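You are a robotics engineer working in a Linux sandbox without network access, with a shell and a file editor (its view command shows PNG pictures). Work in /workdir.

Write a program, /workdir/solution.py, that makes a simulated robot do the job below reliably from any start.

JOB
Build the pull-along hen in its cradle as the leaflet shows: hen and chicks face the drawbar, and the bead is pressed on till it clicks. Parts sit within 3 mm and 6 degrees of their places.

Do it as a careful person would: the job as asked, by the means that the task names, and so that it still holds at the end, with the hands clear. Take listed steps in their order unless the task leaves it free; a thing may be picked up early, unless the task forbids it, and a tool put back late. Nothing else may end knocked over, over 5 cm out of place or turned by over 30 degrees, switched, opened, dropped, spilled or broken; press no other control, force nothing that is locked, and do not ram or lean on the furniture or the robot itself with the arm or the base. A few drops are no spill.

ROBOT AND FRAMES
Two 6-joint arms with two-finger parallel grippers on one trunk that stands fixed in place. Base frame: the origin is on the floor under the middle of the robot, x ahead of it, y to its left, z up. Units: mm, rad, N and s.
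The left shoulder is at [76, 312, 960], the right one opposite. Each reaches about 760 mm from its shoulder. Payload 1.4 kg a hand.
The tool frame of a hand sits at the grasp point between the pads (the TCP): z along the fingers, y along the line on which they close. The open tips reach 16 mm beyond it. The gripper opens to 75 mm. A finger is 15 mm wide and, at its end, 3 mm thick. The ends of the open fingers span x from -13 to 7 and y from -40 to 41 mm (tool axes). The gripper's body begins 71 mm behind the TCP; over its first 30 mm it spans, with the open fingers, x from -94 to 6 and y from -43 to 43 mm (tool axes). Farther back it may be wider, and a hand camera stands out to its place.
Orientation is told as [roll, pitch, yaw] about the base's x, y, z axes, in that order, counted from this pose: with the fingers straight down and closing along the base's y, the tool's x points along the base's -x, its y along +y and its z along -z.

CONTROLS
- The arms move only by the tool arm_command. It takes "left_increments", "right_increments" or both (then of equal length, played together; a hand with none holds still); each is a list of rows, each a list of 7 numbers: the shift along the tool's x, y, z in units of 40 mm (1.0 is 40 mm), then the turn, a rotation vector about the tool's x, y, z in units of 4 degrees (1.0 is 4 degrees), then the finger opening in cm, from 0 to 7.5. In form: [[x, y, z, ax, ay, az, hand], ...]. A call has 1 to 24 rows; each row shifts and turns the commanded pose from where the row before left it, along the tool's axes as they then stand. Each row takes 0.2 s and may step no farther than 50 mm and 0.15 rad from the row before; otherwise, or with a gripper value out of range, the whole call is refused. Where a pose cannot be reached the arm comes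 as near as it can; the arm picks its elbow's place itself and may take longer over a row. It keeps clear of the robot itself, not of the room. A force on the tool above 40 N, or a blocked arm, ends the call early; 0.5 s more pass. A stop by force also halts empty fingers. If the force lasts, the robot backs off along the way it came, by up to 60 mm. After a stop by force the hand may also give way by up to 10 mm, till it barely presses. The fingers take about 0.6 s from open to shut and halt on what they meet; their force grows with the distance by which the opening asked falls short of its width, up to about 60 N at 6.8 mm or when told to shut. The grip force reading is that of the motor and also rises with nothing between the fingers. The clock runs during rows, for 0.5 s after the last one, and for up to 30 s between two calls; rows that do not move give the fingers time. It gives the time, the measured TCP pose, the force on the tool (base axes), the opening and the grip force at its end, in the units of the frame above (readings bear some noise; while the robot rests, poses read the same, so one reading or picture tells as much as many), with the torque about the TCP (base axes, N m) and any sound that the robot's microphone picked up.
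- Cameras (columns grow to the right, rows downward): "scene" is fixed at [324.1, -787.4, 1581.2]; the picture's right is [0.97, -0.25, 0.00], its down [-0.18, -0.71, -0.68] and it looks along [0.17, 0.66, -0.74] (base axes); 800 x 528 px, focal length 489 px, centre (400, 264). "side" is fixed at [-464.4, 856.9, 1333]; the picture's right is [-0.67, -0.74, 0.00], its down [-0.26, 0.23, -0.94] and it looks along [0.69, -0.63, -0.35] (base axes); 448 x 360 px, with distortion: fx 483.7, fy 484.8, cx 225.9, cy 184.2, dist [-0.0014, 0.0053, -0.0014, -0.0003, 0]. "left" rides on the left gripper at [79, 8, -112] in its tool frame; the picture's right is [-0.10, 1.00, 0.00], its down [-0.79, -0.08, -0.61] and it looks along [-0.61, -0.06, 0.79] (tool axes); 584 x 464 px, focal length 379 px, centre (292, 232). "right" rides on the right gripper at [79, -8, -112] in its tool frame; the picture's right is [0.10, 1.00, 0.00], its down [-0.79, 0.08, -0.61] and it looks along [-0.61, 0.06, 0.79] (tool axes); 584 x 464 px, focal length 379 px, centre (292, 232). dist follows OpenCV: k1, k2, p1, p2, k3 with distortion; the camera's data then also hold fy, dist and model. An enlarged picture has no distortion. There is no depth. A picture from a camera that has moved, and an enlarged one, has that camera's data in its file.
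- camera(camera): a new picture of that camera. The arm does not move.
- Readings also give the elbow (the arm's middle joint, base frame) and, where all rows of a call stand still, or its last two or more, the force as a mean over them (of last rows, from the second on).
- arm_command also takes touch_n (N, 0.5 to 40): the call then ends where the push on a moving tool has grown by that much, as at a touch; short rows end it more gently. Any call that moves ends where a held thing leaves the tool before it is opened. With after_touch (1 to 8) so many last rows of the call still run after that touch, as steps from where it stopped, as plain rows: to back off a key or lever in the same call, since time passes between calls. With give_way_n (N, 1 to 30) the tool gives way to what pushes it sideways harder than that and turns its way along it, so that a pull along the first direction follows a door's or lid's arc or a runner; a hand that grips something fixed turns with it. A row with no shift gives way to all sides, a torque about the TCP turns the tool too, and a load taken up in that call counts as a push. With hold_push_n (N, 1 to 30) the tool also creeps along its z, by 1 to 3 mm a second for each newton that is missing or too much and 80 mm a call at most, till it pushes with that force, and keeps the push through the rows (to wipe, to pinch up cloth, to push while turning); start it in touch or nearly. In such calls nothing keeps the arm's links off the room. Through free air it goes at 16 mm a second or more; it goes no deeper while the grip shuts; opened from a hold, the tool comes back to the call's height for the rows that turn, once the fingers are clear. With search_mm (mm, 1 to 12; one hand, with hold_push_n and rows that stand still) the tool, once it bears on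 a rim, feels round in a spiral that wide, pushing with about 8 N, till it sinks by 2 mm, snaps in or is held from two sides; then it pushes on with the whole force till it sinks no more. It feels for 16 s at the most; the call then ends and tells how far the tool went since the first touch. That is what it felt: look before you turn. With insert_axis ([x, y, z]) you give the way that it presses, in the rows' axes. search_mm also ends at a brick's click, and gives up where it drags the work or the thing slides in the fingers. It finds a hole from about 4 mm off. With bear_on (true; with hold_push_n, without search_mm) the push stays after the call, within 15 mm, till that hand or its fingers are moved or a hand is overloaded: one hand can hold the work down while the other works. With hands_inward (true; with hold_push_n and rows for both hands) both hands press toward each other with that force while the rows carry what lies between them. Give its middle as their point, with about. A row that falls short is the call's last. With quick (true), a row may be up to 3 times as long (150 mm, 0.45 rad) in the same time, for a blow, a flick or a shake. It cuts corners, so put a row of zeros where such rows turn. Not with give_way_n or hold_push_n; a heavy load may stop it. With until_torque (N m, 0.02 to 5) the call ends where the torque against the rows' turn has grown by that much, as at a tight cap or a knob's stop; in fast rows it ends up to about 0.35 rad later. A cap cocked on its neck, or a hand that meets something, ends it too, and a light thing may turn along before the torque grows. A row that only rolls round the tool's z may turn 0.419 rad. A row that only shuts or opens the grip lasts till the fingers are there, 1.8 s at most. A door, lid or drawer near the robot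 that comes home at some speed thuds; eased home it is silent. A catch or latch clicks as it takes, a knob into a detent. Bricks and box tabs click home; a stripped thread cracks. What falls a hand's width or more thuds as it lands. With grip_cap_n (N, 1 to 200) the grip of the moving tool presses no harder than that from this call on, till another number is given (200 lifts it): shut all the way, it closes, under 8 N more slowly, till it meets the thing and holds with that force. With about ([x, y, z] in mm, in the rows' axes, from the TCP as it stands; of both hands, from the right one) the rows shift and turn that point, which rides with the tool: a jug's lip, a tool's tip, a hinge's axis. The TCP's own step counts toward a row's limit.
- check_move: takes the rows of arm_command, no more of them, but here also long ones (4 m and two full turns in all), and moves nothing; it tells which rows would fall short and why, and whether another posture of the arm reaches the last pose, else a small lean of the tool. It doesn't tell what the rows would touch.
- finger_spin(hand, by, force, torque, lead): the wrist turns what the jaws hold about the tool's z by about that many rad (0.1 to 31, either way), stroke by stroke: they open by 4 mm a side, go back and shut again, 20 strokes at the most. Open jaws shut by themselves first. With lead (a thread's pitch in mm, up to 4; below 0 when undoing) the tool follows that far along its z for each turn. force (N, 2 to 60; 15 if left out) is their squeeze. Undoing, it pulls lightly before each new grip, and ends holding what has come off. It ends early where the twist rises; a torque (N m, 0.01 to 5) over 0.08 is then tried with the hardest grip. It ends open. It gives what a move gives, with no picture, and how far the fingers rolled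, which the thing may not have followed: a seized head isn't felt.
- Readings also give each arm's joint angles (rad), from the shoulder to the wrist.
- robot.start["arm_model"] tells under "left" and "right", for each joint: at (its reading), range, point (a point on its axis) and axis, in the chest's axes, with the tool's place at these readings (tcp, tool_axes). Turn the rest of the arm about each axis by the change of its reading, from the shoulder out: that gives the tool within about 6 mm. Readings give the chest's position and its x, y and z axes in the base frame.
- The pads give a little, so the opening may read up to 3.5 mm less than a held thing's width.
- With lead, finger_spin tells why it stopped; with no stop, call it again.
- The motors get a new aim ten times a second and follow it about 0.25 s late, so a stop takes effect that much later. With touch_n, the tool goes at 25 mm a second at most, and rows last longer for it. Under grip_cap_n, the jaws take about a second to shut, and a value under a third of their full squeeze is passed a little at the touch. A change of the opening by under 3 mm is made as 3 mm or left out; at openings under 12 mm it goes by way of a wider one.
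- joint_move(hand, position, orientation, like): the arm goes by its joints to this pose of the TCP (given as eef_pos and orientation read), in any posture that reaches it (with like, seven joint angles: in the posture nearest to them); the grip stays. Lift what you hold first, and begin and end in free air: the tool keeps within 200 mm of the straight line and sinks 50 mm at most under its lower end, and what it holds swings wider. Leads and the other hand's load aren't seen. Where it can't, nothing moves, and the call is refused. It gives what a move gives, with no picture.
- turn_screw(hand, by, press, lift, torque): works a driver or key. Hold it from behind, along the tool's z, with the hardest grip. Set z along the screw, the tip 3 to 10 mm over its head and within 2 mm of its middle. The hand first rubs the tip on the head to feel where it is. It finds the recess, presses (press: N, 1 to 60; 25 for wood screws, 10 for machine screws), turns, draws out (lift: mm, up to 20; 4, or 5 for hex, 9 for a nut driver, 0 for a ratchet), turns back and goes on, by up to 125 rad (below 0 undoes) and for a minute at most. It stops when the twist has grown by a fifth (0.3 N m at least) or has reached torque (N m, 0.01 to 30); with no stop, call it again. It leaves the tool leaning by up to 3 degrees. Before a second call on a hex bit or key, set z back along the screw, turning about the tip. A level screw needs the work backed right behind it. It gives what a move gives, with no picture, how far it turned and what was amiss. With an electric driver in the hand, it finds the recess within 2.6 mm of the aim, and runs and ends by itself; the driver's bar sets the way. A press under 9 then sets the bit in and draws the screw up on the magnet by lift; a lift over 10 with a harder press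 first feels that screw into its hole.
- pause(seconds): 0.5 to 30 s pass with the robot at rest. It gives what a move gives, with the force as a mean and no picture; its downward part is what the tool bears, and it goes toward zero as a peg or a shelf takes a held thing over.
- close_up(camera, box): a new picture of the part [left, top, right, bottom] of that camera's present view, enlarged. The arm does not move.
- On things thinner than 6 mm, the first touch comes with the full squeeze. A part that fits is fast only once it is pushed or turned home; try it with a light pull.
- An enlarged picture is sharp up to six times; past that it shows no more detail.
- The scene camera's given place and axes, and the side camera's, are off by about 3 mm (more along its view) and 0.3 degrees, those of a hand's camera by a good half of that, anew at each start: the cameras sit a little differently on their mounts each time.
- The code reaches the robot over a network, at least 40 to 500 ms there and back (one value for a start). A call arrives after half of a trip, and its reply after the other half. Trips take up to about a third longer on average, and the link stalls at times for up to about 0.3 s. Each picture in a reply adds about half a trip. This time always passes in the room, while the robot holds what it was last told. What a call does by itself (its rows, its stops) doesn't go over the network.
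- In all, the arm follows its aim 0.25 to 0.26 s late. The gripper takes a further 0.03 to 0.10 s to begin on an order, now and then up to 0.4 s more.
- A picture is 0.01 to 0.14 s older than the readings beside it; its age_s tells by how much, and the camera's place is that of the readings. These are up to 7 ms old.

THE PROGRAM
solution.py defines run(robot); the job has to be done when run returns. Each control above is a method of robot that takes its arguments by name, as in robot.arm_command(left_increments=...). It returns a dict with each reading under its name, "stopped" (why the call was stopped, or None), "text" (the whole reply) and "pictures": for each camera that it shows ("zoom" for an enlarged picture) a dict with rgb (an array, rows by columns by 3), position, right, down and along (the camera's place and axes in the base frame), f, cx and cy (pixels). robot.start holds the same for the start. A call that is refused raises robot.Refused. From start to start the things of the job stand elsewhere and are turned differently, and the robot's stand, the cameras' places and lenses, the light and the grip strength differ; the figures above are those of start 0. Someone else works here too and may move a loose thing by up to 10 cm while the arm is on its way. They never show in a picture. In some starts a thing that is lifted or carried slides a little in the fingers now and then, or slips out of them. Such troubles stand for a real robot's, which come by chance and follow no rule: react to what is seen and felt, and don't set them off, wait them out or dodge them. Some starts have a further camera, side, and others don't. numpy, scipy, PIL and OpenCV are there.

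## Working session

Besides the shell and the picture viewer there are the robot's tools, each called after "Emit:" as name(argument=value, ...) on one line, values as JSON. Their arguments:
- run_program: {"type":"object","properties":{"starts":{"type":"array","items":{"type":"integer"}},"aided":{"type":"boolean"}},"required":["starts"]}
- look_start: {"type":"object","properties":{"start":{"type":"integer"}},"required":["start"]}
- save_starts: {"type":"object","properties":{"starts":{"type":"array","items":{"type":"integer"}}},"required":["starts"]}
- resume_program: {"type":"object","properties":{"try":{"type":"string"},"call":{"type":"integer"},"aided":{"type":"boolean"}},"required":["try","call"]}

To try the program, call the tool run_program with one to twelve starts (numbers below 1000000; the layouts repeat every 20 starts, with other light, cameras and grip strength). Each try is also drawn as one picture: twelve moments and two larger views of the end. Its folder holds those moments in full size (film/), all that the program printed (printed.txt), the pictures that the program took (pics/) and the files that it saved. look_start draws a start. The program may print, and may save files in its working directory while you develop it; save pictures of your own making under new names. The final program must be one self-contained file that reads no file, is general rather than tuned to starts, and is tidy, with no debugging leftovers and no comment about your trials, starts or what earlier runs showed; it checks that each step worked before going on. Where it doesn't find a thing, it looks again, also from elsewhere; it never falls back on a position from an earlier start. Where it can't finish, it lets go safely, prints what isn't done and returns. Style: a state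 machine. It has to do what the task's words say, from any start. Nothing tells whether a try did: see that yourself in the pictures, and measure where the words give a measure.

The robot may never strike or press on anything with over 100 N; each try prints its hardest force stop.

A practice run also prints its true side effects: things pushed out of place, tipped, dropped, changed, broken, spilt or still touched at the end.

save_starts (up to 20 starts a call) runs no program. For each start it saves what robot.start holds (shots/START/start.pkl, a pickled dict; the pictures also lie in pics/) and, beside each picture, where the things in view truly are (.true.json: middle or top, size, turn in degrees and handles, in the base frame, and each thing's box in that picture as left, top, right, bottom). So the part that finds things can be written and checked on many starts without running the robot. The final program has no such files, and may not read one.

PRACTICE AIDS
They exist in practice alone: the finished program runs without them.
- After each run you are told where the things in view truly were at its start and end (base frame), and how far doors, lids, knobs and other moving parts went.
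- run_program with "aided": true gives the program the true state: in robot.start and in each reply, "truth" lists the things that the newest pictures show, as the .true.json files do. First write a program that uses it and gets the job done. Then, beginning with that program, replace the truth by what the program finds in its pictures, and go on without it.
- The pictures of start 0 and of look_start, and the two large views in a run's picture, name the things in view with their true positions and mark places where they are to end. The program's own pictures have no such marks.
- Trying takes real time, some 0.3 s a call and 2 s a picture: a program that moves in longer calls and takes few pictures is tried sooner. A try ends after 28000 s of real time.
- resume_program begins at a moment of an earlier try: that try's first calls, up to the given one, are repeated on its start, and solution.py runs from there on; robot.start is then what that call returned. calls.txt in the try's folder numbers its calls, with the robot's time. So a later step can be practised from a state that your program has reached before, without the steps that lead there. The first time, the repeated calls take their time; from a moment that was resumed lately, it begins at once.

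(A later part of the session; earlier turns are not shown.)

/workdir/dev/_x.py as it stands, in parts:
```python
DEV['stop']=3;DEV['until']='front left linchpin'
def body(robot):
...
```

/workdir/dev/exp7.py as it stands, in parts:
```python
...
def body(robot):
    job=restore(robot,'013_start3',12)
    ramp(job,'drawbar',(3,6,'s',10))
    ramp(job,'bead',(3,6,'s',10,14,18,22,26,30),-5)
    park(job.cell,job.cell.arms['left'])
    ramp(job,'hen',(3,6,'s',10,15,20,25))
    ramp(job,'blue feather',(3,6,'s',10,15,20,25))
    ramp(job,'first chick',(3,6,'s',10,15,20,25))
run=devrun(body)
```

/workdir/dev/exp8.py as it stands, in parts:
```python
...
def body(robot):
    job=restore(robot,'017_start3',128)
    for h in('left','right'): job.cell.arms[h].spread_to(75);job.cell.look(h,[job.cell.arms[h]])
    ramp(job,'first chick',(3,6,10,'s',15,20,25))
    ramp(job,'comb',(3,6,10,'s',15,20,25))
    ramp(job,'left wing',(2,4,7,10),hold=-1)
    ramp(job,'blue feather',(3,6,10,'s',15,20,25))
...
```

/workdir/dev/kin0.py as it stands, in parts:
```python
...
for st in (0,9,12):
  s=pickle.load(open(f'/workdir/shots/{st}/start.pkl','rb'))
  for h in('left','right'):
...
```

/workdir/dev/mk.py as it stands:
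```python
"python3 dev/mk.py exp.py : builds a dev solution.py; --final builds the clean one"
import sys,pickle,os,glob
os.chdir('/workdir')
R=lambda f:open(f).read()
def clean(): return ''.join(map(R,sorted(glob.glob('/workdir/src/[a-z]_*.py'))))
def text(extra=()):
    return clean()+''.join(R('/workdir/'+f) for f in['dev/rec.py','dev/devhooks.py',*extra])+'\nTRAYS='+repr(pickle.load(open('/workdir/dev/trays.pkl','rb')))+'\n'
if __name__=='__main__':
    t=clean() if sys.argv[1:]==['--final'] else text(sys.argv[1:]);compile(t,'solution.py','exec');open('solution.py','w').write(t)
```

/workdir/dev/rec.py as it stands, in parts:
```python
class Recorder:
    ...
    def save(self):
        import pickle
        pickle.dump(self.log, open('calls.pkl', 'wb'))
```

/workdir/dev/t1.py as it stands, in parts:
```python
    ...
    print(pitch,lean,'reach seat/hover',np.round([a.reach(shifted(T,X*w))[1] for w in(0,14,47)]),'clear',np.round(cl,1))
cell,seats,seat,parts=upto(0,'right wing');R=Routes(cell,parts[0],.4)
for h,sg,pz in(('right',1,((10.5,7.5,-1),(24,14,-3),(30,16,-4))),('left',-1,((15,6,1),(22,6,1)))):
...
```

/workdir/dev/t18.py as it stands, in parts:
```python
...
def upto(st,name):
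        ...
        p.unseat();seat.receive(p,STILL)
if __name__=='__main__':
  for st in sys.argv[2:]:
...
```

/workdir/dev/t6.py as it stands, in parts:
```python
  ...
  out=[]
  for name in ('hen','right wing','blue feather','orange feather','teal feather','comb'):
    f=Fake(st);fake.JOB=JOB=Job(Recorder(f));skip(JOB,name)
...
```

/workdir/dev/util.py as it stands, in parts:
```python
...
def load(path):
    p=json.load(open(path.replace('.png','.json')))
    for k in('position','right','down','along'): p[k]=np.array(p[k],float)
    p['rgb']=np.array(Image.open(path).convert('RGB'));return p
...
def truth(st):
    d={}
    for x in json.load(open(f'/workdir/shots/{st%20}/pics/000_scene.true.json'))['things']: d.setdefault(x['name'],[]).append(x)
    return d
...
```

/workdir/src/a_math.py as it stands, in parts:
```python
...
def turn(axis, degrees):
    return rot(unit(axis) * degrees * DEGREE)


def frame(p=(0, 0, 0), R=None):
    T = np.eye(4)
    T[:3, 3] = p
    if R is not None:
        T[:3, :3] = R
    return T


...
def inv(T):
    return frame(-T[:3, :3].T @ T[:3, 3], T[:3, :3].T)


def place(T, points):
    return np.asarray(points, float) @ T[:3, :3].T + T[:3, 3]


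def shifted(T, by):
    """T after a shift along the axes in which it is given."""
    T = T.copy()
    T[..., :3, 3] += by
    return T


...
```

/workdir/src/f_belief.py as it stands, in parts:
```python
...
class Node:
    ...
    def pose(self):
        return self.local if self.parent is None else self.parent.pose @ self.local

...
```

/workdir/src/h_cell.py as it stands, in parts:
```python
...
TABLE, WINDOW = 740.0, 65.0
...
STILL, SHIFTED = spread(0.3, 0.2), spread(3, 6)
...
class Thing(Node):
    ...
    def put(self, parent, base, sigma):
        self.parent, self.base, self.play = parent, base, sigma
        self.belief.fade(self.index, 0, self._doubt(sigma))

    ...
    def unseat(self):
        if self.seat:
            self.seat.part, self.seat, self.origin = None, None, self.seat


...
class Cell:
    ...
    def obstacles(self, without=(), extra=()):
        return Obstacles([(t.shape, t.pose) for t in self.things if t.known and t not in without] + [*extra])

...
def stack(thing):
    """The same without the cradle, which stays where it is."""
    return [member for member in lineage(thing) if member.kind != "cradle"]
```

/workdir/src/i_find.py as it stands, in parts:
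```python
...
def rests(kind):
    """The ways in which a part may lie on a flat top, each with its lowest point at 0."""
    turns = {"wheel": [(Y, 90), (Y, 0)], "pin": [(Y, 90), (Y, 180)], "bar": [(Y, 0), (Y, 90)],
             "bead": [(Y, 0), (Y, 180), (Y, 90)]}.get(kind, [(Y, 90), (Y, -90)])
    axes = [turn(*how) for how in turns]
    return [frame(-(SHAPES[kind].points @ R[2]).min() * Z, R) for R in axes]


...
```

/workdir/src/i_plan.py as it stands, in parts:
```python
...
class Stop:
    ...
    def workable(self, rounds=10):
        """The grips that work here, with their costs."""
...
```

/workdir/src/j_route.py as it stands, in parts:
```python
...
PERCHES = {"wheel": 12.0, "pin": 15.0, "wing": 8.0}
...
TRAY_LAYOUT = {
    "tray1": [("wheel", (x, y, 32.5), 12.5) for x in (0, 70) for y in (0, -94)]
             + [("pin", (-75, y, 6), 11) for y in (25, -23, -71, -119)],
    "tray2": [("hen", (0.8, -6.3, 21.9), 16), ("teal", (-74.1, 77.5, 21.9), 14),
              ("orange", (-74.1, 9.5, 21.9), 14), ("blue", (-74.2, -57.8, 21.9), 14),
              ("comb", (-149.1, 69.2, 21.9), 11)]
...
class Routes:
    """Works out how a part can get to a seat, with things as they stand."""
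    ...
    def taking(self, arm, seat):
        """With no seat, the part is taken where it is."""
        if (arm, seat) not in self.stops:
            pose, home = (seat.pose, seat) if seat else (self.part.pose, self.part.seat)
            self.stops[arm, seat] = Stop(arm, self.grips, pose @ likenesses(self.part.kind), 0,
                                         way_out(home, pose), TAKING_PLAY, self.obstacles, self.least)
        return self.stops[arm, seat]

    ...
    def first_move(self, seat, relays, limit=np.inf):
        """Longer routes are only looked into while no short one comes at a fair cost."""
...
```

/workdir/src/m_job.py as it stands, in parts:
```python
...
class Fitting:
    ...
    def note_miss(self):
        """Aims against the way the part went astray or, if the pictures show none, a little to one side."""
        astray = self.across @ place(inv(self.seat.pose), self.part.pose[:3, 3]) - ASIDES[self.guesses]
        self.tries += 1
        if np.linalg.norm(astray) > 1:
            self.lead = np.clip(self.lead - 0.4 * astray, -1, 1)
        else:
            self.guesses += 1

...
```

```bash
cd /workdir; cat src/d_parts.py; sed -n 1,80p src/g_arm.py
```

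```text
# ---------------------------------------------------------------- the things and the robot, as shapes
# Upright parts are outlined in their y (front) and z (up), and drawn out along x.

AXLES, AXLE_HEIGHT, PIN_HOLE = (107.9, -107.9), -10.8, 61.9
POST, HEN_SLOT, CHICK_SLOTS = 154.9, 65.9, (-50.0, -99.0, -148.0)
PEGS, PEG_HEIGHT, HEN_FLANK = (17.8, -8.2), 46.2, 10.4
COMB_SOCKET, FEATHER_SOCKETS = (39.9, 122.0), {"teal": (-9.1, 78.1), "orange": (-27.1, 78.1), "blue": (-45.1, 78.1)}
BAR_THICKNESS, PIN_LENGTH = 9.9, 35.0

HEN_BREAST = [(27.3, 0), (26.2, 10.3), (40.1, 18.5), (51.9, 33.4), (57.8, 52.5), (57.8, 71.7), (55.8, 88.5),
              (59.8, 98.9), (58.9, 113.3), (52.9, 122)]
HEN_NECK = [(26.8, 122), (21.9, 110.2), (18.8, 95.2), (11.8, 83.2), (1.7, 78.1)]
HEN_RUMP = [(-59.1, 78.1), (-58.3, 52.8), (-52.3, 33.3), (-40.3, 18.1), (-26.3, 10.3), (-28.2, 0)]
WING = [(25.9, -9.1), (27, 4.6), (20.5, 15.5), (6.5, 18.9), (-12.7, 13.3), (-30.4, 13.2), (-21.9, -8.9),
        (-9.9, -17.9), (15.9, -18)]
CHICK = [(9.7, 0), (17.2, 6.2), (18.5, 16.3), (15.7, 24.2), (18, 33.8), (18.6, 37.7), (14.4, 44.4), (6.7, 46.5),
         (-0.3, 43), (-3.3, 35.6), (-2.3, 26.7), (-11.3, 23.8), (-21.3, 27), (-19.2, 16.5), (-17.5, 8.5), (-12.2, 0)]
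COMB = [(13.6, 0), (19.2, 9.5), (17.3, 15.4), (12.3, 16.4), (7.2, 12.5), (5.3, 20.4), (0.3, 23.4), (-4.6, 20.4),
        (-6.7, 12.6), (-11.6, 16.5), (-16.6, 15.4), (-18.6, 9.4), (-13.4, 0)]
FEATHERS = {
    "teal": [(7.5, 0), (6.7, 15.2), (8.3, 31.3), (8.1, 41.5), (4.2, 51.6), (-2.9, 60.5), (-6.7, 60), (-11.2, 49.6),
             (-12.7, 39.4), (-10.7, 28.1), (-8, 17.1), (-7.3, 9.1), (-8, 0)],
    "orange": [(7.8, 0), (5.2, 16.8), (3.4, 32), (-0.6, 43), (-8.3, 51.5), (-19.4, 56.7), (-22.6, 54.4),
               (-22.2, 44.3), (-19.7, 34.3), (-13.8, 23.7), (-9.9, 16.1), (-8, 9.5), (-7.8, 0)],
    "blue": [(7.3, 0), (3.7, 12.6), (-0.2, 23.4), (-3.9, 30.6), (-10.8, 38.1), (-21.1, 41.5), (-32.3, 39.5),
             (-33.7, 36), (-29.5, 28.7), (-24.4, 22.5), (-13.8, 14.6), (-9.5, 8.1), (-8.6, 0)],
}
# From the fingertip back: z, the span along x, and the inner and the outer face.
FINGER = np.array([
    (16, -3.9, 6.7, 0, 2.8), (11, -8.6, 6.7, 0, 3.6), (6, -13.1, 6.7, 0, 4.6), (-5, -23.2, 6.7, 0.5, 6.3),
    (-15, -32.1, 6.7, 1.1, 9.1), (-25, -41, 6.7, 1.8, 13.5), (-35, -51.6, 6.7, 2.4, 17.6),
    (-45, -68, 6.7, 2.9, 21.8), (-50, -86.7, 6.7, 3.3, 23.8), (-58, -94, 6.7, 3.7, 27)])
# Each limb's radius and length.
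LIMBS = {"upper arm": (46, 264), "elbow": (46, 60), "forearm": (40, 245), "wrist": (44, 74), "wrist motor": (36, 48)}


def tenon(width, depth):
    half = width / 2
    return [(-half, 0), (-half, 1.8 - depth), (1.5 - half, -depth), (half - 1.5, -depth), (half, 1.8 - depth), (half, 0)]


def socket(y, z, width):
    half = width / 2
    return [(y + half + 1, z), (y + half, z - 1), (y + half, z - 15), (y - half, z - 15), (y - half, z - 1),
            (y - half - 1, z)]


def add_studs(shape, y, z, radius, root, tip, chamfer, count):
    """A round stud on either side of a shape."""
    profile = [(radius, root), (radius, tip - chamfer), (radius - chamfer, tip)]
    for side in (profile, [(r, -x) for r, x in profile[::-1]]):
        shape.turned("beech", side, count, at=frame([0, y, z]) @ UPRIGHT)


def upright(paint, outline, half, bevel=0.0, shape=None, **how):
    return (shape or Shape()).slab(paint, outline, -half, half, bevel, at=UPRIGHT, **how)


def chassis_shape():
    slots = [oblong(0, HEN_SLOT, 13.3, 42.6)] + [oblong(0, y, 14.6, 18.5) for y in CHICK_SLOTS]
    shape = Shape().slab("green", oblong(0, 0, 58, 349.8), -21.9, 0, 1, [(slot, 0.9) for slot in slots])
    for y in AXLES:
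        add_studs(shape, y, AXLE_HEIGHT, 8.1, 29, 73.1, 1.8, 20)
    shape.slab("beech", oblong(0, POST, 10.1, 10.1), 0, 9.7)
    return shape.turned("beech", [(4, 9.7), (4, 19), (3, 20)], 16, at=frame([0, POST, 0]))


def cradle_shape():
    shape = Shape().slab("cradle", oblong(0, 0, 62.6, 389), -57.2, -48.4)
    for y in (174.3, -174.3):
        shape.slab("cradle", oblong(0, y, 38.6, 25.1), -48.4, -14.4)
    for y in (24, -62):
        shape.slab("cradle", oblong(0, y, 76, 16), -48.4, -10, plain=True)
    return shape


def hen_shape():
    shape, outline = Shape(), HEN_BREAST + HEN_NECK + HEN_RUMP
    for low, high in ((5.3, HEN_FLANK), (-HEN_FLANK, -5.3)):
        shape.slab("birch", outline, low, high, 0.8, at=UPRIGHT)
    sockets = [point for at in FEATHER_SOCKETS.values() for point in socket(*at, 10.7)]
    upright("beech", HEN_BREAST + socket(*COMB_SOCKET, 12.7) + HEN_NECK + sockets + HEN_RUMP, 5.3, shape=shape)
    upright("beech", tenon(41.5, 16), 6.2, shape=shape, plain=True)
    for y in PEGS:
        add_studs(shape, y, PEG_HEIGHT, 3.5, HEN_FLANK, 25, 1.2, 16)
    upright("dark", circle(45.2, 104.9, 2.9, 12), HEN_FLANK + 0.1, shape=shape)
    upright("yellow", [(59, 112.5), (72.7, 105.3), (59.8, 99.7)], 4, shape=shape)
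    return upright("red", [(59.6, 98.7), (63.3, 97.5), (66.5, 89.6), (61.9, 84.4), (56.2, 88.1)], 3, shape=shape)


def chick_shape():
    shape = upright("yellow", CHICK + tenon(18, 15.4), 7, 1)
    upright("dark", circle(10.6, 37.2, 1.6, 10), 7.1, shape=shape)
    return upright("orange", [(18.1, 38.2), (24.9, 34.9), (18, 32.4)], 3, shape=shape)


def wheel_shape():
    half = [(8.6, 10.8), (9.8, 12), (14, 12), (14, 7), (25.9, 7), (27.9, 5)]
    paints = ["beech"] * 3 + ["red"] * 5 + ["beech"] * 4
    return Shape().turned(paints, [(r, -x) for r, x in half] + half[::-1], 32, at=UPRIGHT, tube=True)


def bar_shape():
    half = [(13.9, -15.6), (12, 41.9), (10.3, 48.1), (5.9, 52.5)]
    return Shape().slab("walnut", half + [(0, 54.1)] + [(-x, y) for x, y in half[::-1]], 0, BAR_THICKNESS, 0.6,
                        [(oblong(0, 0, 11, 11), 0.2), (circle(0, 42.2, 4.1, 16), 0.6)])


def finger_shape(side):
    sections = [(wound([(back, side * inner), (front, side * inner), (front, side * outer), (back, side * outer)], 1), z)
                for z, back, front, inner, outer in FINGER[::-1]]
    return Shape().loft("dark", sections[:5], plain=True).loft("dark", sections[4:])


def limb_shape(radius, length):
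    profile = [(0.6 * radius, -radius), (radius, -0.4 * radius), (radius, length + 0.4 * radius),
               (0.6 * radius, length + radius)]
    return Shape().turned("dark", profile, 8, plain=True)


SHAPES = {name: shape.done() for name, shape in {
    "chassis": chassis_shape(), "cradle": cradle_shape(), "hen": hen_shape(), "chick": chick_shape(),
    "wheel": wheel_shape(), "bar": bar_shape(),
    "tray1": Shape().slab("board", oblong(-5.3, -47, 200, 190), 0, 16.8),
    "tray2": Shape().slab("board", oblong(-109.2, -6.5, 270.4, 210), 0, 21.9),
    "pin": Shape().turned("walnut", [(2.2, 0), (2.95, 0.8), (2.95, 21), (6.5, 21), (6.5, 33), (4.5, PIN_LENGTH)]),
    "bead": Shape().turned(["dark"] + ["bead"] * 6, [(4, 10), (4, 0), (8, 0), (10.2, 4), (11.2, 9.6), (10.7, 15.7),
                                                     (7, 20.9)], 24),
    "wing": upright("walnut", WING, 4.9, 1, holes=[(circle(y, 0, 4.2, 16), 1) for y in (12.9, -12.9)]),
    "comb": upright("red", COMB + tenon(11.9, 11.1), 4.9, 0.6),
    **{name: upright(name, outline + tenon(9.8, 14.3), 4.9, 0.6) for name, outline in FEATHERS.items()},
    "one finger": finger_shape(1), "other finger": finger_shape(-1),
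    "palm": Shape().slab("dark", oblong(-44, 0, 100, 100), -101, -59, plain=True),
    "motor": Shape().turned("dark", [(38, -205), (38, -100)], 8, at=frame([-44, 0, 0]), plain=True),
    "lens": Shape().slab("dark", oblong(81, 0, 22, 40), -124, -100, plain=True)
                   .slab("dark", oblong(30, 0, 80, 26), -124, -104, plain=True),
    **{name: limb_shape(*size) for name, size in LIMBS.items()},
}.items()}


def hand_bodies(T, gap):
    """The shapes of a hand, each with its pose."""
    return [(SHAPES["one finger"], T @ frame(gap / 2 * Y)), (SHAPES["other finger"], T @ frame(-gap / 2 * Y)),
            *((SHAPES[name], T) for name in ("palm", "motor", "lens"))]


def arm_bodies(arm):
    return hand_bodies(arm.pose, arm.gap) + [(SHAPES[name], frame(start, tool_axes(end - start, X + 2 * Y + 3 * Z)))
                                             for name, (start, end) in zip(LIMBS, arm.chain.limbs(arm.q))]


# ---------------------------------------------------------------- moving

ARM_FOOT = np.array([60.0, 300.0, 0.0])
MID_POSTURE = np.array([0.3, 0.7, 1.2, 0.9, 1.57, 0.0])
PARKED = np.array([-0.6, 0.08, 1.68, 1.38, 1.58, -0.6])
JOINT_ZERO_SIGMA = np.array([1.0, 1.0, 1.0, 2.5, 2.5, 3.0]) * DEGREE
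JOINT_WANDER = np.array([0.04, 0.03, 0.03, 0.05, 0.07, 0.06]) * DEGREE
JOINT_SAG = np.array([0.0, 1.05, 0.5, -0.5, 0.0, 0.0]) * DEGREE
JOINT_PLAY = 0.125 * DEGREE
JOINT_FRICTION = np.array([0.05, 0.27, 0.18, 0.34, 0.27, 0.25]) * DEGREE
JOINT_STIFFNESS = np.array([420e3, 420e3, 420e3, 14e3, 11.5e3, 10e3])
LINK_GIVE, FLEX_DOUBT = np.array([0.05, 0.05, 0.03, 0.3, 0.5, 0.5]) * DEGREE / 1000, spread(0.1, 0.07)
FOOT_TILT, WRIST_SAG = -1.75 * DEGREE, 0.85 * DEGREE
ROW_UNITS = np.array([40, 40, 40, 4 * DEGREE, 4 * DEGREE, 4 * DEGREE])
WIDE_OPEN, BLOCKED = 75.0, 10.0


class Setback(Exception):
    """A step did not go as planned."""


class Impasse(Setback):
    """A step cannot be done as planned, however often it is tried."""


class Arm:
    """One arm. Its poses are where the tool truly is: the readings, less the errors learnt so far."""

    def __init__(self, robot, belief, side):
        self.robot, self.belief, self.side = robot, belief, side
        foot = robot.start["chest position"] + ARM_FOOT * [1, 1 if side == "left" else -1, 1]
        self.chain = Chain(side, np.round(foot))
        self.index = belief.add(np.r_[JOINT_WANDER, JOINT_ZERO_SIGMA, np.full(12, 0.35 * DEGREE),
                                      spread(4, 0.3), spread(1.5, 0.25), spread(1.5, 0.25)])
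        self.flex = belief.add(np.zeros(6))
        self.q, self.play, self.other = None, 0.0, None
        self.pressing, self.escape, self.mishaps = False, None, []
        self.heard, self.idle_force = "", 6.0
        self.note(robot.start)
        self.opening, self.aim = min(self.gap, WIDE_OPEN), self.read

    def note(self, reply):
        axes = Rotation.from_euler("xyz", reply[self.side + "_orientation"]).as_matrix() @ HAND_DOWN
        self.read = frame(reply[self.side + "_eef_pos"], axes)
        self.gap, self.force = reply[self.side + "_finger_gap"], np.linalg.norm(reply[self.side + "_ft_force"])
        q = self.chain.solve(self.read)[0]
        if self.q is not None:
            self.play = np.clip(self.play + q[0] - self.q[0], -JOINT_PLAY, JOINT_PLAY)
            keep = np.exp(-np.abs(q - self.q).max() / 0.15)
            self.belief.fade(self.index[:6], keep, JOINT_WANDER * np.sqrt(1 - keep ** 2))
        self.q = q

    def _model(self, q, play):
        """The true tool frame as seen from the read one, and its twist for each error."""
        x = self.belief.x[self.index]
        _, axes, read = self.chain.joints(q)
        waves = np.array([np.ones(6), np.ones(6), np.sin(q) - np.sin(MID_POSTURE),
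                          np.cos(q) - np.cos(MID_POSTURE)])
        bent = q + JOINT_SAG + (x[:24].reshape(4, 6) * waves).sum(0)
        bent[0] -= play
        bent[4] += WRIST_SAG * (read[1, 2] * -axes[4, 0] + read[0, 2] * axes[4, 1])
        points, axes, T = self.chain.joints(bent)
        screws = np.c_[np.cross(points, axes), axes].T
        mounts = [frame(points[0])] + [frame(points[k], tool_axes(points[k] - points[k - 1], axes[1]))
                                       for k in (2, 4)]
        columns = np.hstack([screws * wave for wave in waves] + [twists(M) for M in mounts])
        twist = columns[:, 24:] @ x[24:] + columns[:, 28] * FOOT_TILT
        true = frame(T[:3, 3] + twist[:3] + np.cross(twist[3:], T[:3, 3]), rot(twist[3:]) @ T[:3, :3])
        return inv(read) @ true, columns

    @property
    def pose(self):
        return nudged(self.read @ self._model(self.q, self.play)[0], self.belief.x[self.flex])

    def rows(self):
        rows = np.zeros((6, len(self.belief.x)))
        rows[:, self.index], rows[:, self.flex] = self._model(self.q, self.play)[1], twists(self.pose)
        return rows
```

```bash
cd /workdir/dev; cat lib.py | head -40; cat > lie.py <<'E'
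"lie.py n seed kinds...: random lying poses, is there a grip / a route"
from t18 import *
import lib
NAMES=dict(wheel=['rear right wheel','front left wheel'],pin=['rear right linchpin','front left linchpin'],bar=['drawbar'],bead=['bead'],hen=['hen'],wing=['right wing','left wing'],
 blue=['blue feather'],orange=['orange feather'],teal=['teal feather'],comb=['comb'],chick=['first chick','third chick'])
def lay(job,seat,p,rng,near=False):
    cell=job.cell;a=p.pose[:3,3].copy();b=seat.middle
    p.unseat();p.handled=True
    obs=cell.obstacles([p])
    while True:
        via=np.array([430,-20,0]) if rng.random()<.4 else (a+b)/2
        u=rng.random();xy=((a+(via-a)*2*u) if u<.5 else via+(b-via)*(2*u-1))[:2]+rng.normal(0,55,2)
        if near: xy=rng.uniform([380,-260],[450,120])
        if not 335<xy[0]<740: continue
        level=TABLE
        for t in cell.things:
            if t.kind in TRAY_LAYOUT:
                l=place(inv(t.pose),[*xy,750])
                if np.all(l>t.shape.points.min(0)) and np.all(l<t.shape.points.max(0)): level=TABLE+t.shape.points[:,2].max()
        R=rests(p.kind);T=frame(R=turn(Z,rng.uniform(0,360)))@R[rng.integers(len(R))]
        T=shifted(T,np.r_[xy-place(T,p.shape.middle)[:2],level])
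        pts=place(T,p.shape.cloud);pts=pts[pts[:,2]>level+3]
        if obs.fine.query(pts)[0].min()>1.5: p.put(None,T,STILL);return T,level
if __name__=='__main__':
  n,seed=int(sys.argv[1]),int(sys.argv[2]);near=bool(os.environ.get('NEAR'))
  for kind in sys.argv[3:]:
    rng=np.random.default_rng(seed);res=[];t0=time.time()
    for i in range(n):
        st=int(rng.integers(20));job,seat,p=upto(st,NAMES[kind][i%len(NAMES[kind])]);T,level=lay(job,seat,p,rng,near)
        R=Routes(job.cell,p,-1.);g=sum(len(R.taking(a,None).workable().costs) for a in job.cell.arms.values())
        relays=[s.perch for s in job.seats if s.kind==kind and kind in PERCHES and not s.part]
        c=R.first_move(seat,relays).cost if g else np.inf
        res.append((g>0,np.isfinite(c)))
        if not np.isfinite(c) or os.environ.get('V'): print('  ',kind,st,place(T,p.shape.middle).round(),'up',T[2,:3].round(),'grips',g,'cost',round(c,1),flush=True)
    print(kind,'grip',np.mean(res,0)[0].round(2),'route',np.mean(res,0)[1].round(2),'t',round(time.time()-t0),flush=True)
E
export OMP_NUM_THREADS=1; (timeout 560 python3 lie.py 16 0 wheel pin bar bead hen chick > /tmp/l1 2>&1 &  timeout 560 python3 lie.py 16 0 wing blue orange teal comb > /tmp/l2 2>&1; wait); cat /tmp/l1 /tmp/l2
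```

```text
"offline: loads the dev program's code (without experiment) and gives access to a run's shots"
import sys,os;sys.path.insert(0,'/workdir/dev')
from util import *
import mk
exec(mk.text())
def shots(run):
    "list of dicts: n, cam, view (View with estimated pose), bodies [(owner, shape name, pose)], arms"
    S=pickle.load(open(f'/workdir/runs/{run}/shots.pkl','rb'));F=[c['file'] for c in calls(run) if c['file']];out={}
    for s in S:
        s['file']=F[s['n']-1];out[s['n']]=s
    return out
def view_of(s): return View(load(s['file']),s['pose'],(1,1,1) if s['balance'] is None else s['balance'])
def bodies_of(s): return [(SHAPES[n],T) for o,n,T in s['bodies'] if n]
   wheel 19 [673. -12. 752.] up [-1.  0.  0.] grips 0 cost inf
wheel grip 0.94 route 0.94 t 62
   pin 17 [489. 300. 746.] up [-1.  0.  0.] grips 2 cost inf
   pin 0 [440.  89. 758.] up [-0.  0. -1.] grips 96 cost inf
   pin 10 [495.  35. 758.] up [-0.  0. -1.] grips 16 cost inf
   pin 19 [503. 108. 774.] up [-0.  0. -1.] grips 168 cost inf
   pin 7 [639. -73. 746.] up [-1.  0.  0.] grips 0 cost inf
   pin 14 [482. 108. 758.] up [-0.  0. -1.] grips 74 cost inf
   pin 4 [382. 114. 758.] up [-0.  0. -1.] grips 104 cost inf
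   pin 5 [639. 259. 774.] up [-0.  0. -1.] grips 36 cost inf
   pin 12 [487. 227. 758.] up [-0.  0. -1.] grips 52 cost inf
   pin 18 [707. -64. 746.] up [-1.  0.  0.] grips 0 cost inf
   pin 8 [688. 116. 758.] up [-0.  0. -1.] grips 0 cost inf
   pin 7 [391. -86. 758.] up [-0.  0. -1.] grips 104 cost inf
   pin 17 [602.  61. 758.] up [-0.  0. -1.] grips 0 cost inf
   pin 16 [465.  47. 758.] up [-0.  0. -1.] grips 96 cost inf
pin grip 0.75 route 0.12 t 103
   bar 17 [474.  55. 754.] up [-1.  0.  0.] grips 0 cost inf
   bar 16 [445. 117. 754.] up [-1.  0.  0.] grips 0 cost inf
   bar 11 [465. 156. 754.] up [-1.  0.  0.] grips 0 cost inf
   bar 0 [499.  60. 745.] up [0. 0. 1.] grips 0 cost inf
   bar 16 [449. 127. 754.] up [-1.  0.  0.] grips 0 cost inf
   bar 14 [469. 193. 754.] up [-1.  0.  0.] grips 0 cost inf
   bar 18 [487. -83. 754.] up [-1.  0.  0.] grips 0 cost inf
   bar 10 [409. 214. 754.] up [-1.  0.  0.] grips 0 cost inf
   bar 16 [446.  48. 754.] up [-1.  0.  0.] grips 0 cost inf
bar grip 0.44 route 0.44 t 7
bead grip 1.0 route 1.0 t 30
   hen 6 [ 663. -154.  765.] up [1. 0. 0.] grips 0 cost inf
   hen 18 [ 687. -122.  765.] up [-1.  0.  0.] grips 0 cost inf
   hen 8 [ 685. -417.  765.] up [1. 0. 0.] grips 0 cost inf
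   hen 6 [ 668. -290.  765.] up [-1.  0.  0.] grips 0 cost inf
   hen 9 [ 601. -452.  787.] up [-1.  0.  0.] grips 0 cost inf
   hen 1 [ 678. -371.  787.] up [-1.  0.  0.] grips 0 cost inf
   hen 13 [ 674. -214.  765.] up [-1.  0.  0.] grips 0 cost inf
hen grip 0.56 route 0.56 t 22
   chick 12 [ 620. -293.  747.] up [1. 0. 0.] grips 0 cost inf
chick grip 0.94 route 0.94 t 23
   wing 15 [495.  32. 745.] up [-1.  0.  0.] grips 0 cost inf
   wing 6 [612. -42. 745.] up [-1.  0.  0.] grips 0 cost inf
   wing 5 [ 483. -225.  745.] up [1. 0. 0.] grips 0 cost inf
wing grip 0.81 route 0.81 t 128
   blue 19 [ 592. -297.  745.] up [1. 0. 0.] grips 0 cost inf
   blue 7 [496. -19. 745.] up [-1.  0.  0.] grips 0 cost inf
   blue 4 [ 643. -427.  767.] up [1. 0. 0.] grips 0 cost inf
   blue 17 [ 631. -376.  767.] up [-1.  0.  0.] grips 2 cost inf
   blue 2 [ 611. -451.  767.] up [-1.  0.  0.] grips 0 cost inf
   blue 9 [ 560. -613.  745.] up [-1.  0.  0.] grips 0 cost inf
   blue 18 [ 626. -415.  767.] up [-1.  0.  0.] grips 1 cost inf
   blue 5 [ 623. -159.  745.] up [-1.  0.  0.] grips 0 cost inf
   blue 4 [ 592. -402.  767.] up [1. 0. 0.] grips 0 cost inf
blue grip 0.56 route 0.44 t 41
   orange 11 [ 614. -413.  767.] up [-1.  0.  0.] grips 0 cost inf
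   orange 11 [ 474. -256.  745.] up [1. 0. 0.] grips 0 cost inf
   orange 15 [ 704. -441.  767.] up [1. 0. 0.] grips 0 cost inf
   orange 17 [ 476. -209.  745.] up [-1.  0.  0.] grips 0 cost inf
   orange 4 [ 608. -420.  767.] up [1. 0. 0.] grips 0 cost inf
orange grip 0.69 route 0.69 t 35
   teal 11 [ 625. -349.  745.] up [-1.  0.  0.] grips 0 cost inf
   teal 11 [ 479. -216.  745.] up [1. 0. 0.] grips 0 cost inf
   teal 15 [ 710. -379.  767.] up [1. 0. 0.] grips 0 cost inf
   teal 2 [ 641. -326.  745.] up [1. 0. 0.] grips 0 cost inf
   teal 2 [470. -14. 745.] up [1. 0. 0.] grips 0 cost inf
   teal 2 [ 444. -207.  745.] up [-1.  0.  0.] grips 0 cost inf
   teal 15 [499. -53. 745.] up [1. 0. 0.] grips 0 cost inf
teal grip 0.56 route 0.56 t 20
   comb 17 [ 468. -378.  767.] up [1. 0. 0.] grips 11 cost inf
   comb 10 [ 468. -199.  745.] up [1. 0. 0.] grips 0 cost inf
   comb 7 [445. -38. 745.] up [1. 0. 0.] grips 0 cost inf
   comb 5 [496.  -1. 745.] up [-1.  0.  0.] grips 0 cost inf
   comb 4 [ 528. -347.  767.] up [1. 0. 0.] grips 20 cost inf
   comb 17 [ 463. -114.  745.] up [1. 0. 0.] grips 7 cost inf
   comb 4 [369.   3. 745.] up [1. 0. 0.] grips 16 cost inf
   comb 5 [489. -98. 745.] up [1. 0. 0.] grips 0 cost inf
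   comb 12 [650. -78. 745.] up [1. 0. 0.] grips 0 cost inf
   comb 18 [ 466. -246.  745.] up [1. 0. 0.] grips 0 cost inf
   comb 15 [ 488. -108.  745.] up [-1.  0.  0.] grips 0 cost inf
   comb 7 [471. -59. 745.] up [1. 0. 0.] grips 0 cost inf
   comb 2 [ 486. -434.  767.] up [-1.  0.  0.] grips 6 cost inf
   comb 19 [ 477. -345.  745.] up [1. 0. 0.] grips 2 cost inf
comb grip 0.5 route 0.12 t 32
```

```bash
cd /workdir/dev; python3 - <<'E'
from lib import *
names=set()
for st in range(20): names|=set(truth(st))
print(names)
from PIL import Image
import glob
ims=[Image.open(glob.glob(f'/workdir/shots/{st}/pics/*scene.png')[0]).crop((340,130,640,430)).resize((256,256)) for st in range(20)]
W=Image.new('RGB',(256*5,256*4))
for i,m in enumerate(ims): W.paste(m,(i%5*256,i//5*256))
W.save('/tmp/lf.png')
E
```

```text
{'red wheel', 'walnut linchpin', 'blue tail feather', 'red comb', 'wooden hen', 'teal tail feather', 'walnut drawbar', 'orange tail feather', 'walnut wing'}
```

View /tmp/lf.png

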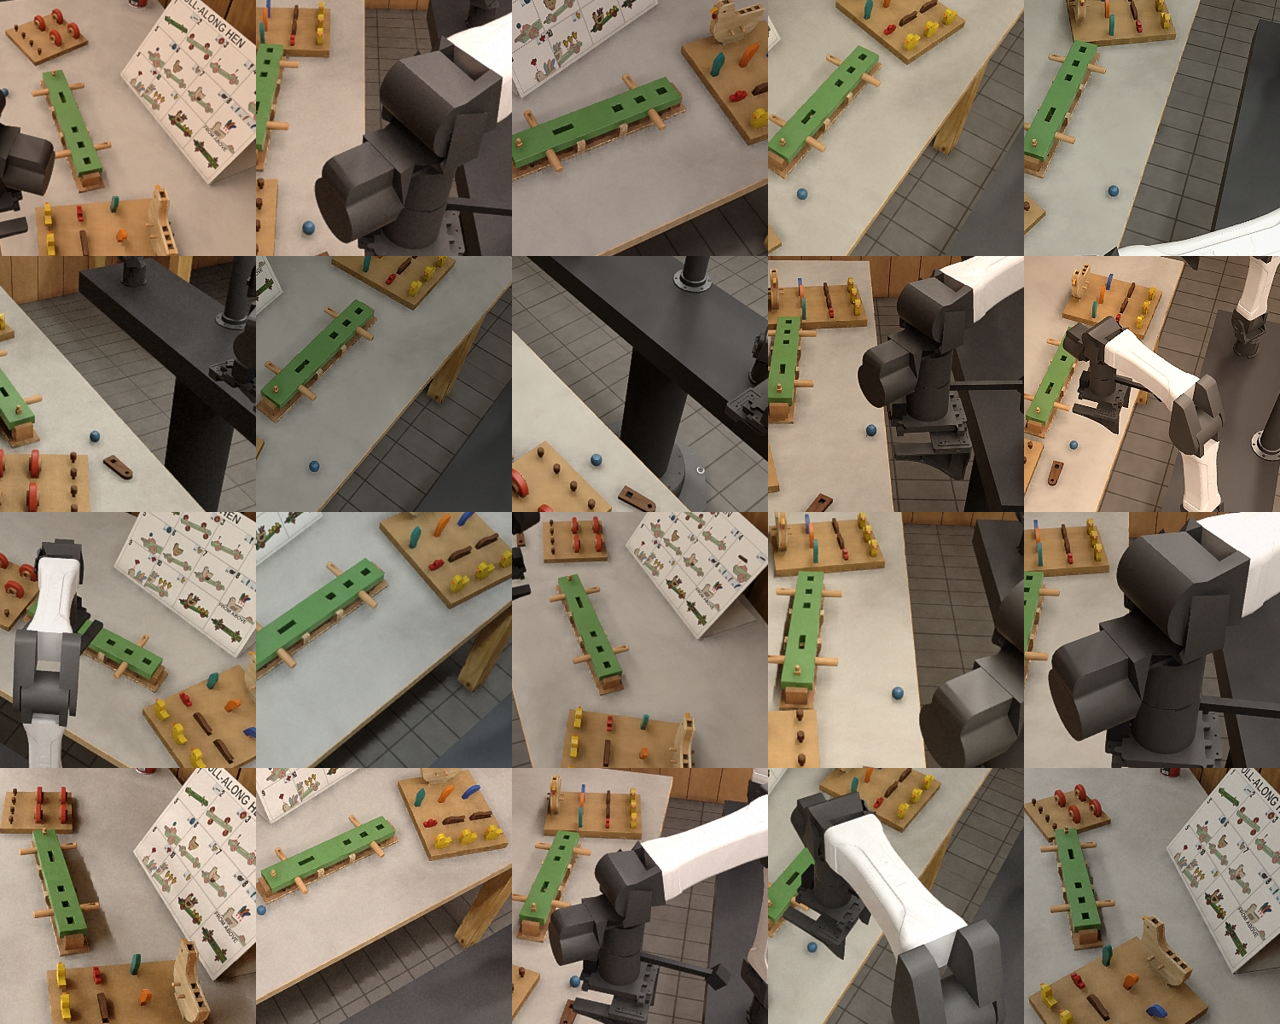

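```bash
cd /workdir/dev; python3 - <<'E'
from lib import *
from PIL import Image
tiles=[]
for st in range(20):
    p=pickle.load(open(f'/workdir/shots/{st}/start.pkl','rb'))['pictures']['scene']
    s=2.0
    xs=np.arange(950,560,-s);ys=np.arange(220,-420,-s)
    P=np.stack([*np.meshgrid(xs,ys,indexing='ij'),np.full((len(xs),len(ys)),740.)],-1)-p['position']
    z=P@p['along'];u=P@p['right']/z*p['f']+p['cx'];v=P@p['down']/z*p['f']+p['cy']
    im=cv2.remap(np.array(p['rgb'],np.uint8),u.astype(np.float32),v.astype(np.float32),cv2.INTER_LINEAR)
    for x in(672,750): im[int((950-x)/s),::4]=(255,0,0)
    for y in(110,-100,-320): im[::4,int((220-y)/s)]=(0,0,255)
    cv2.putText(im,str(st),(3,14),0,.5,(255,255,0));tiles.append(im)
Image.fromarray(np.vstack([np.hstack(tiles[i:i+4]) for i in range(0,20,4)])).save('/tmp/lf.png')
E
```

```text
(no output)
```

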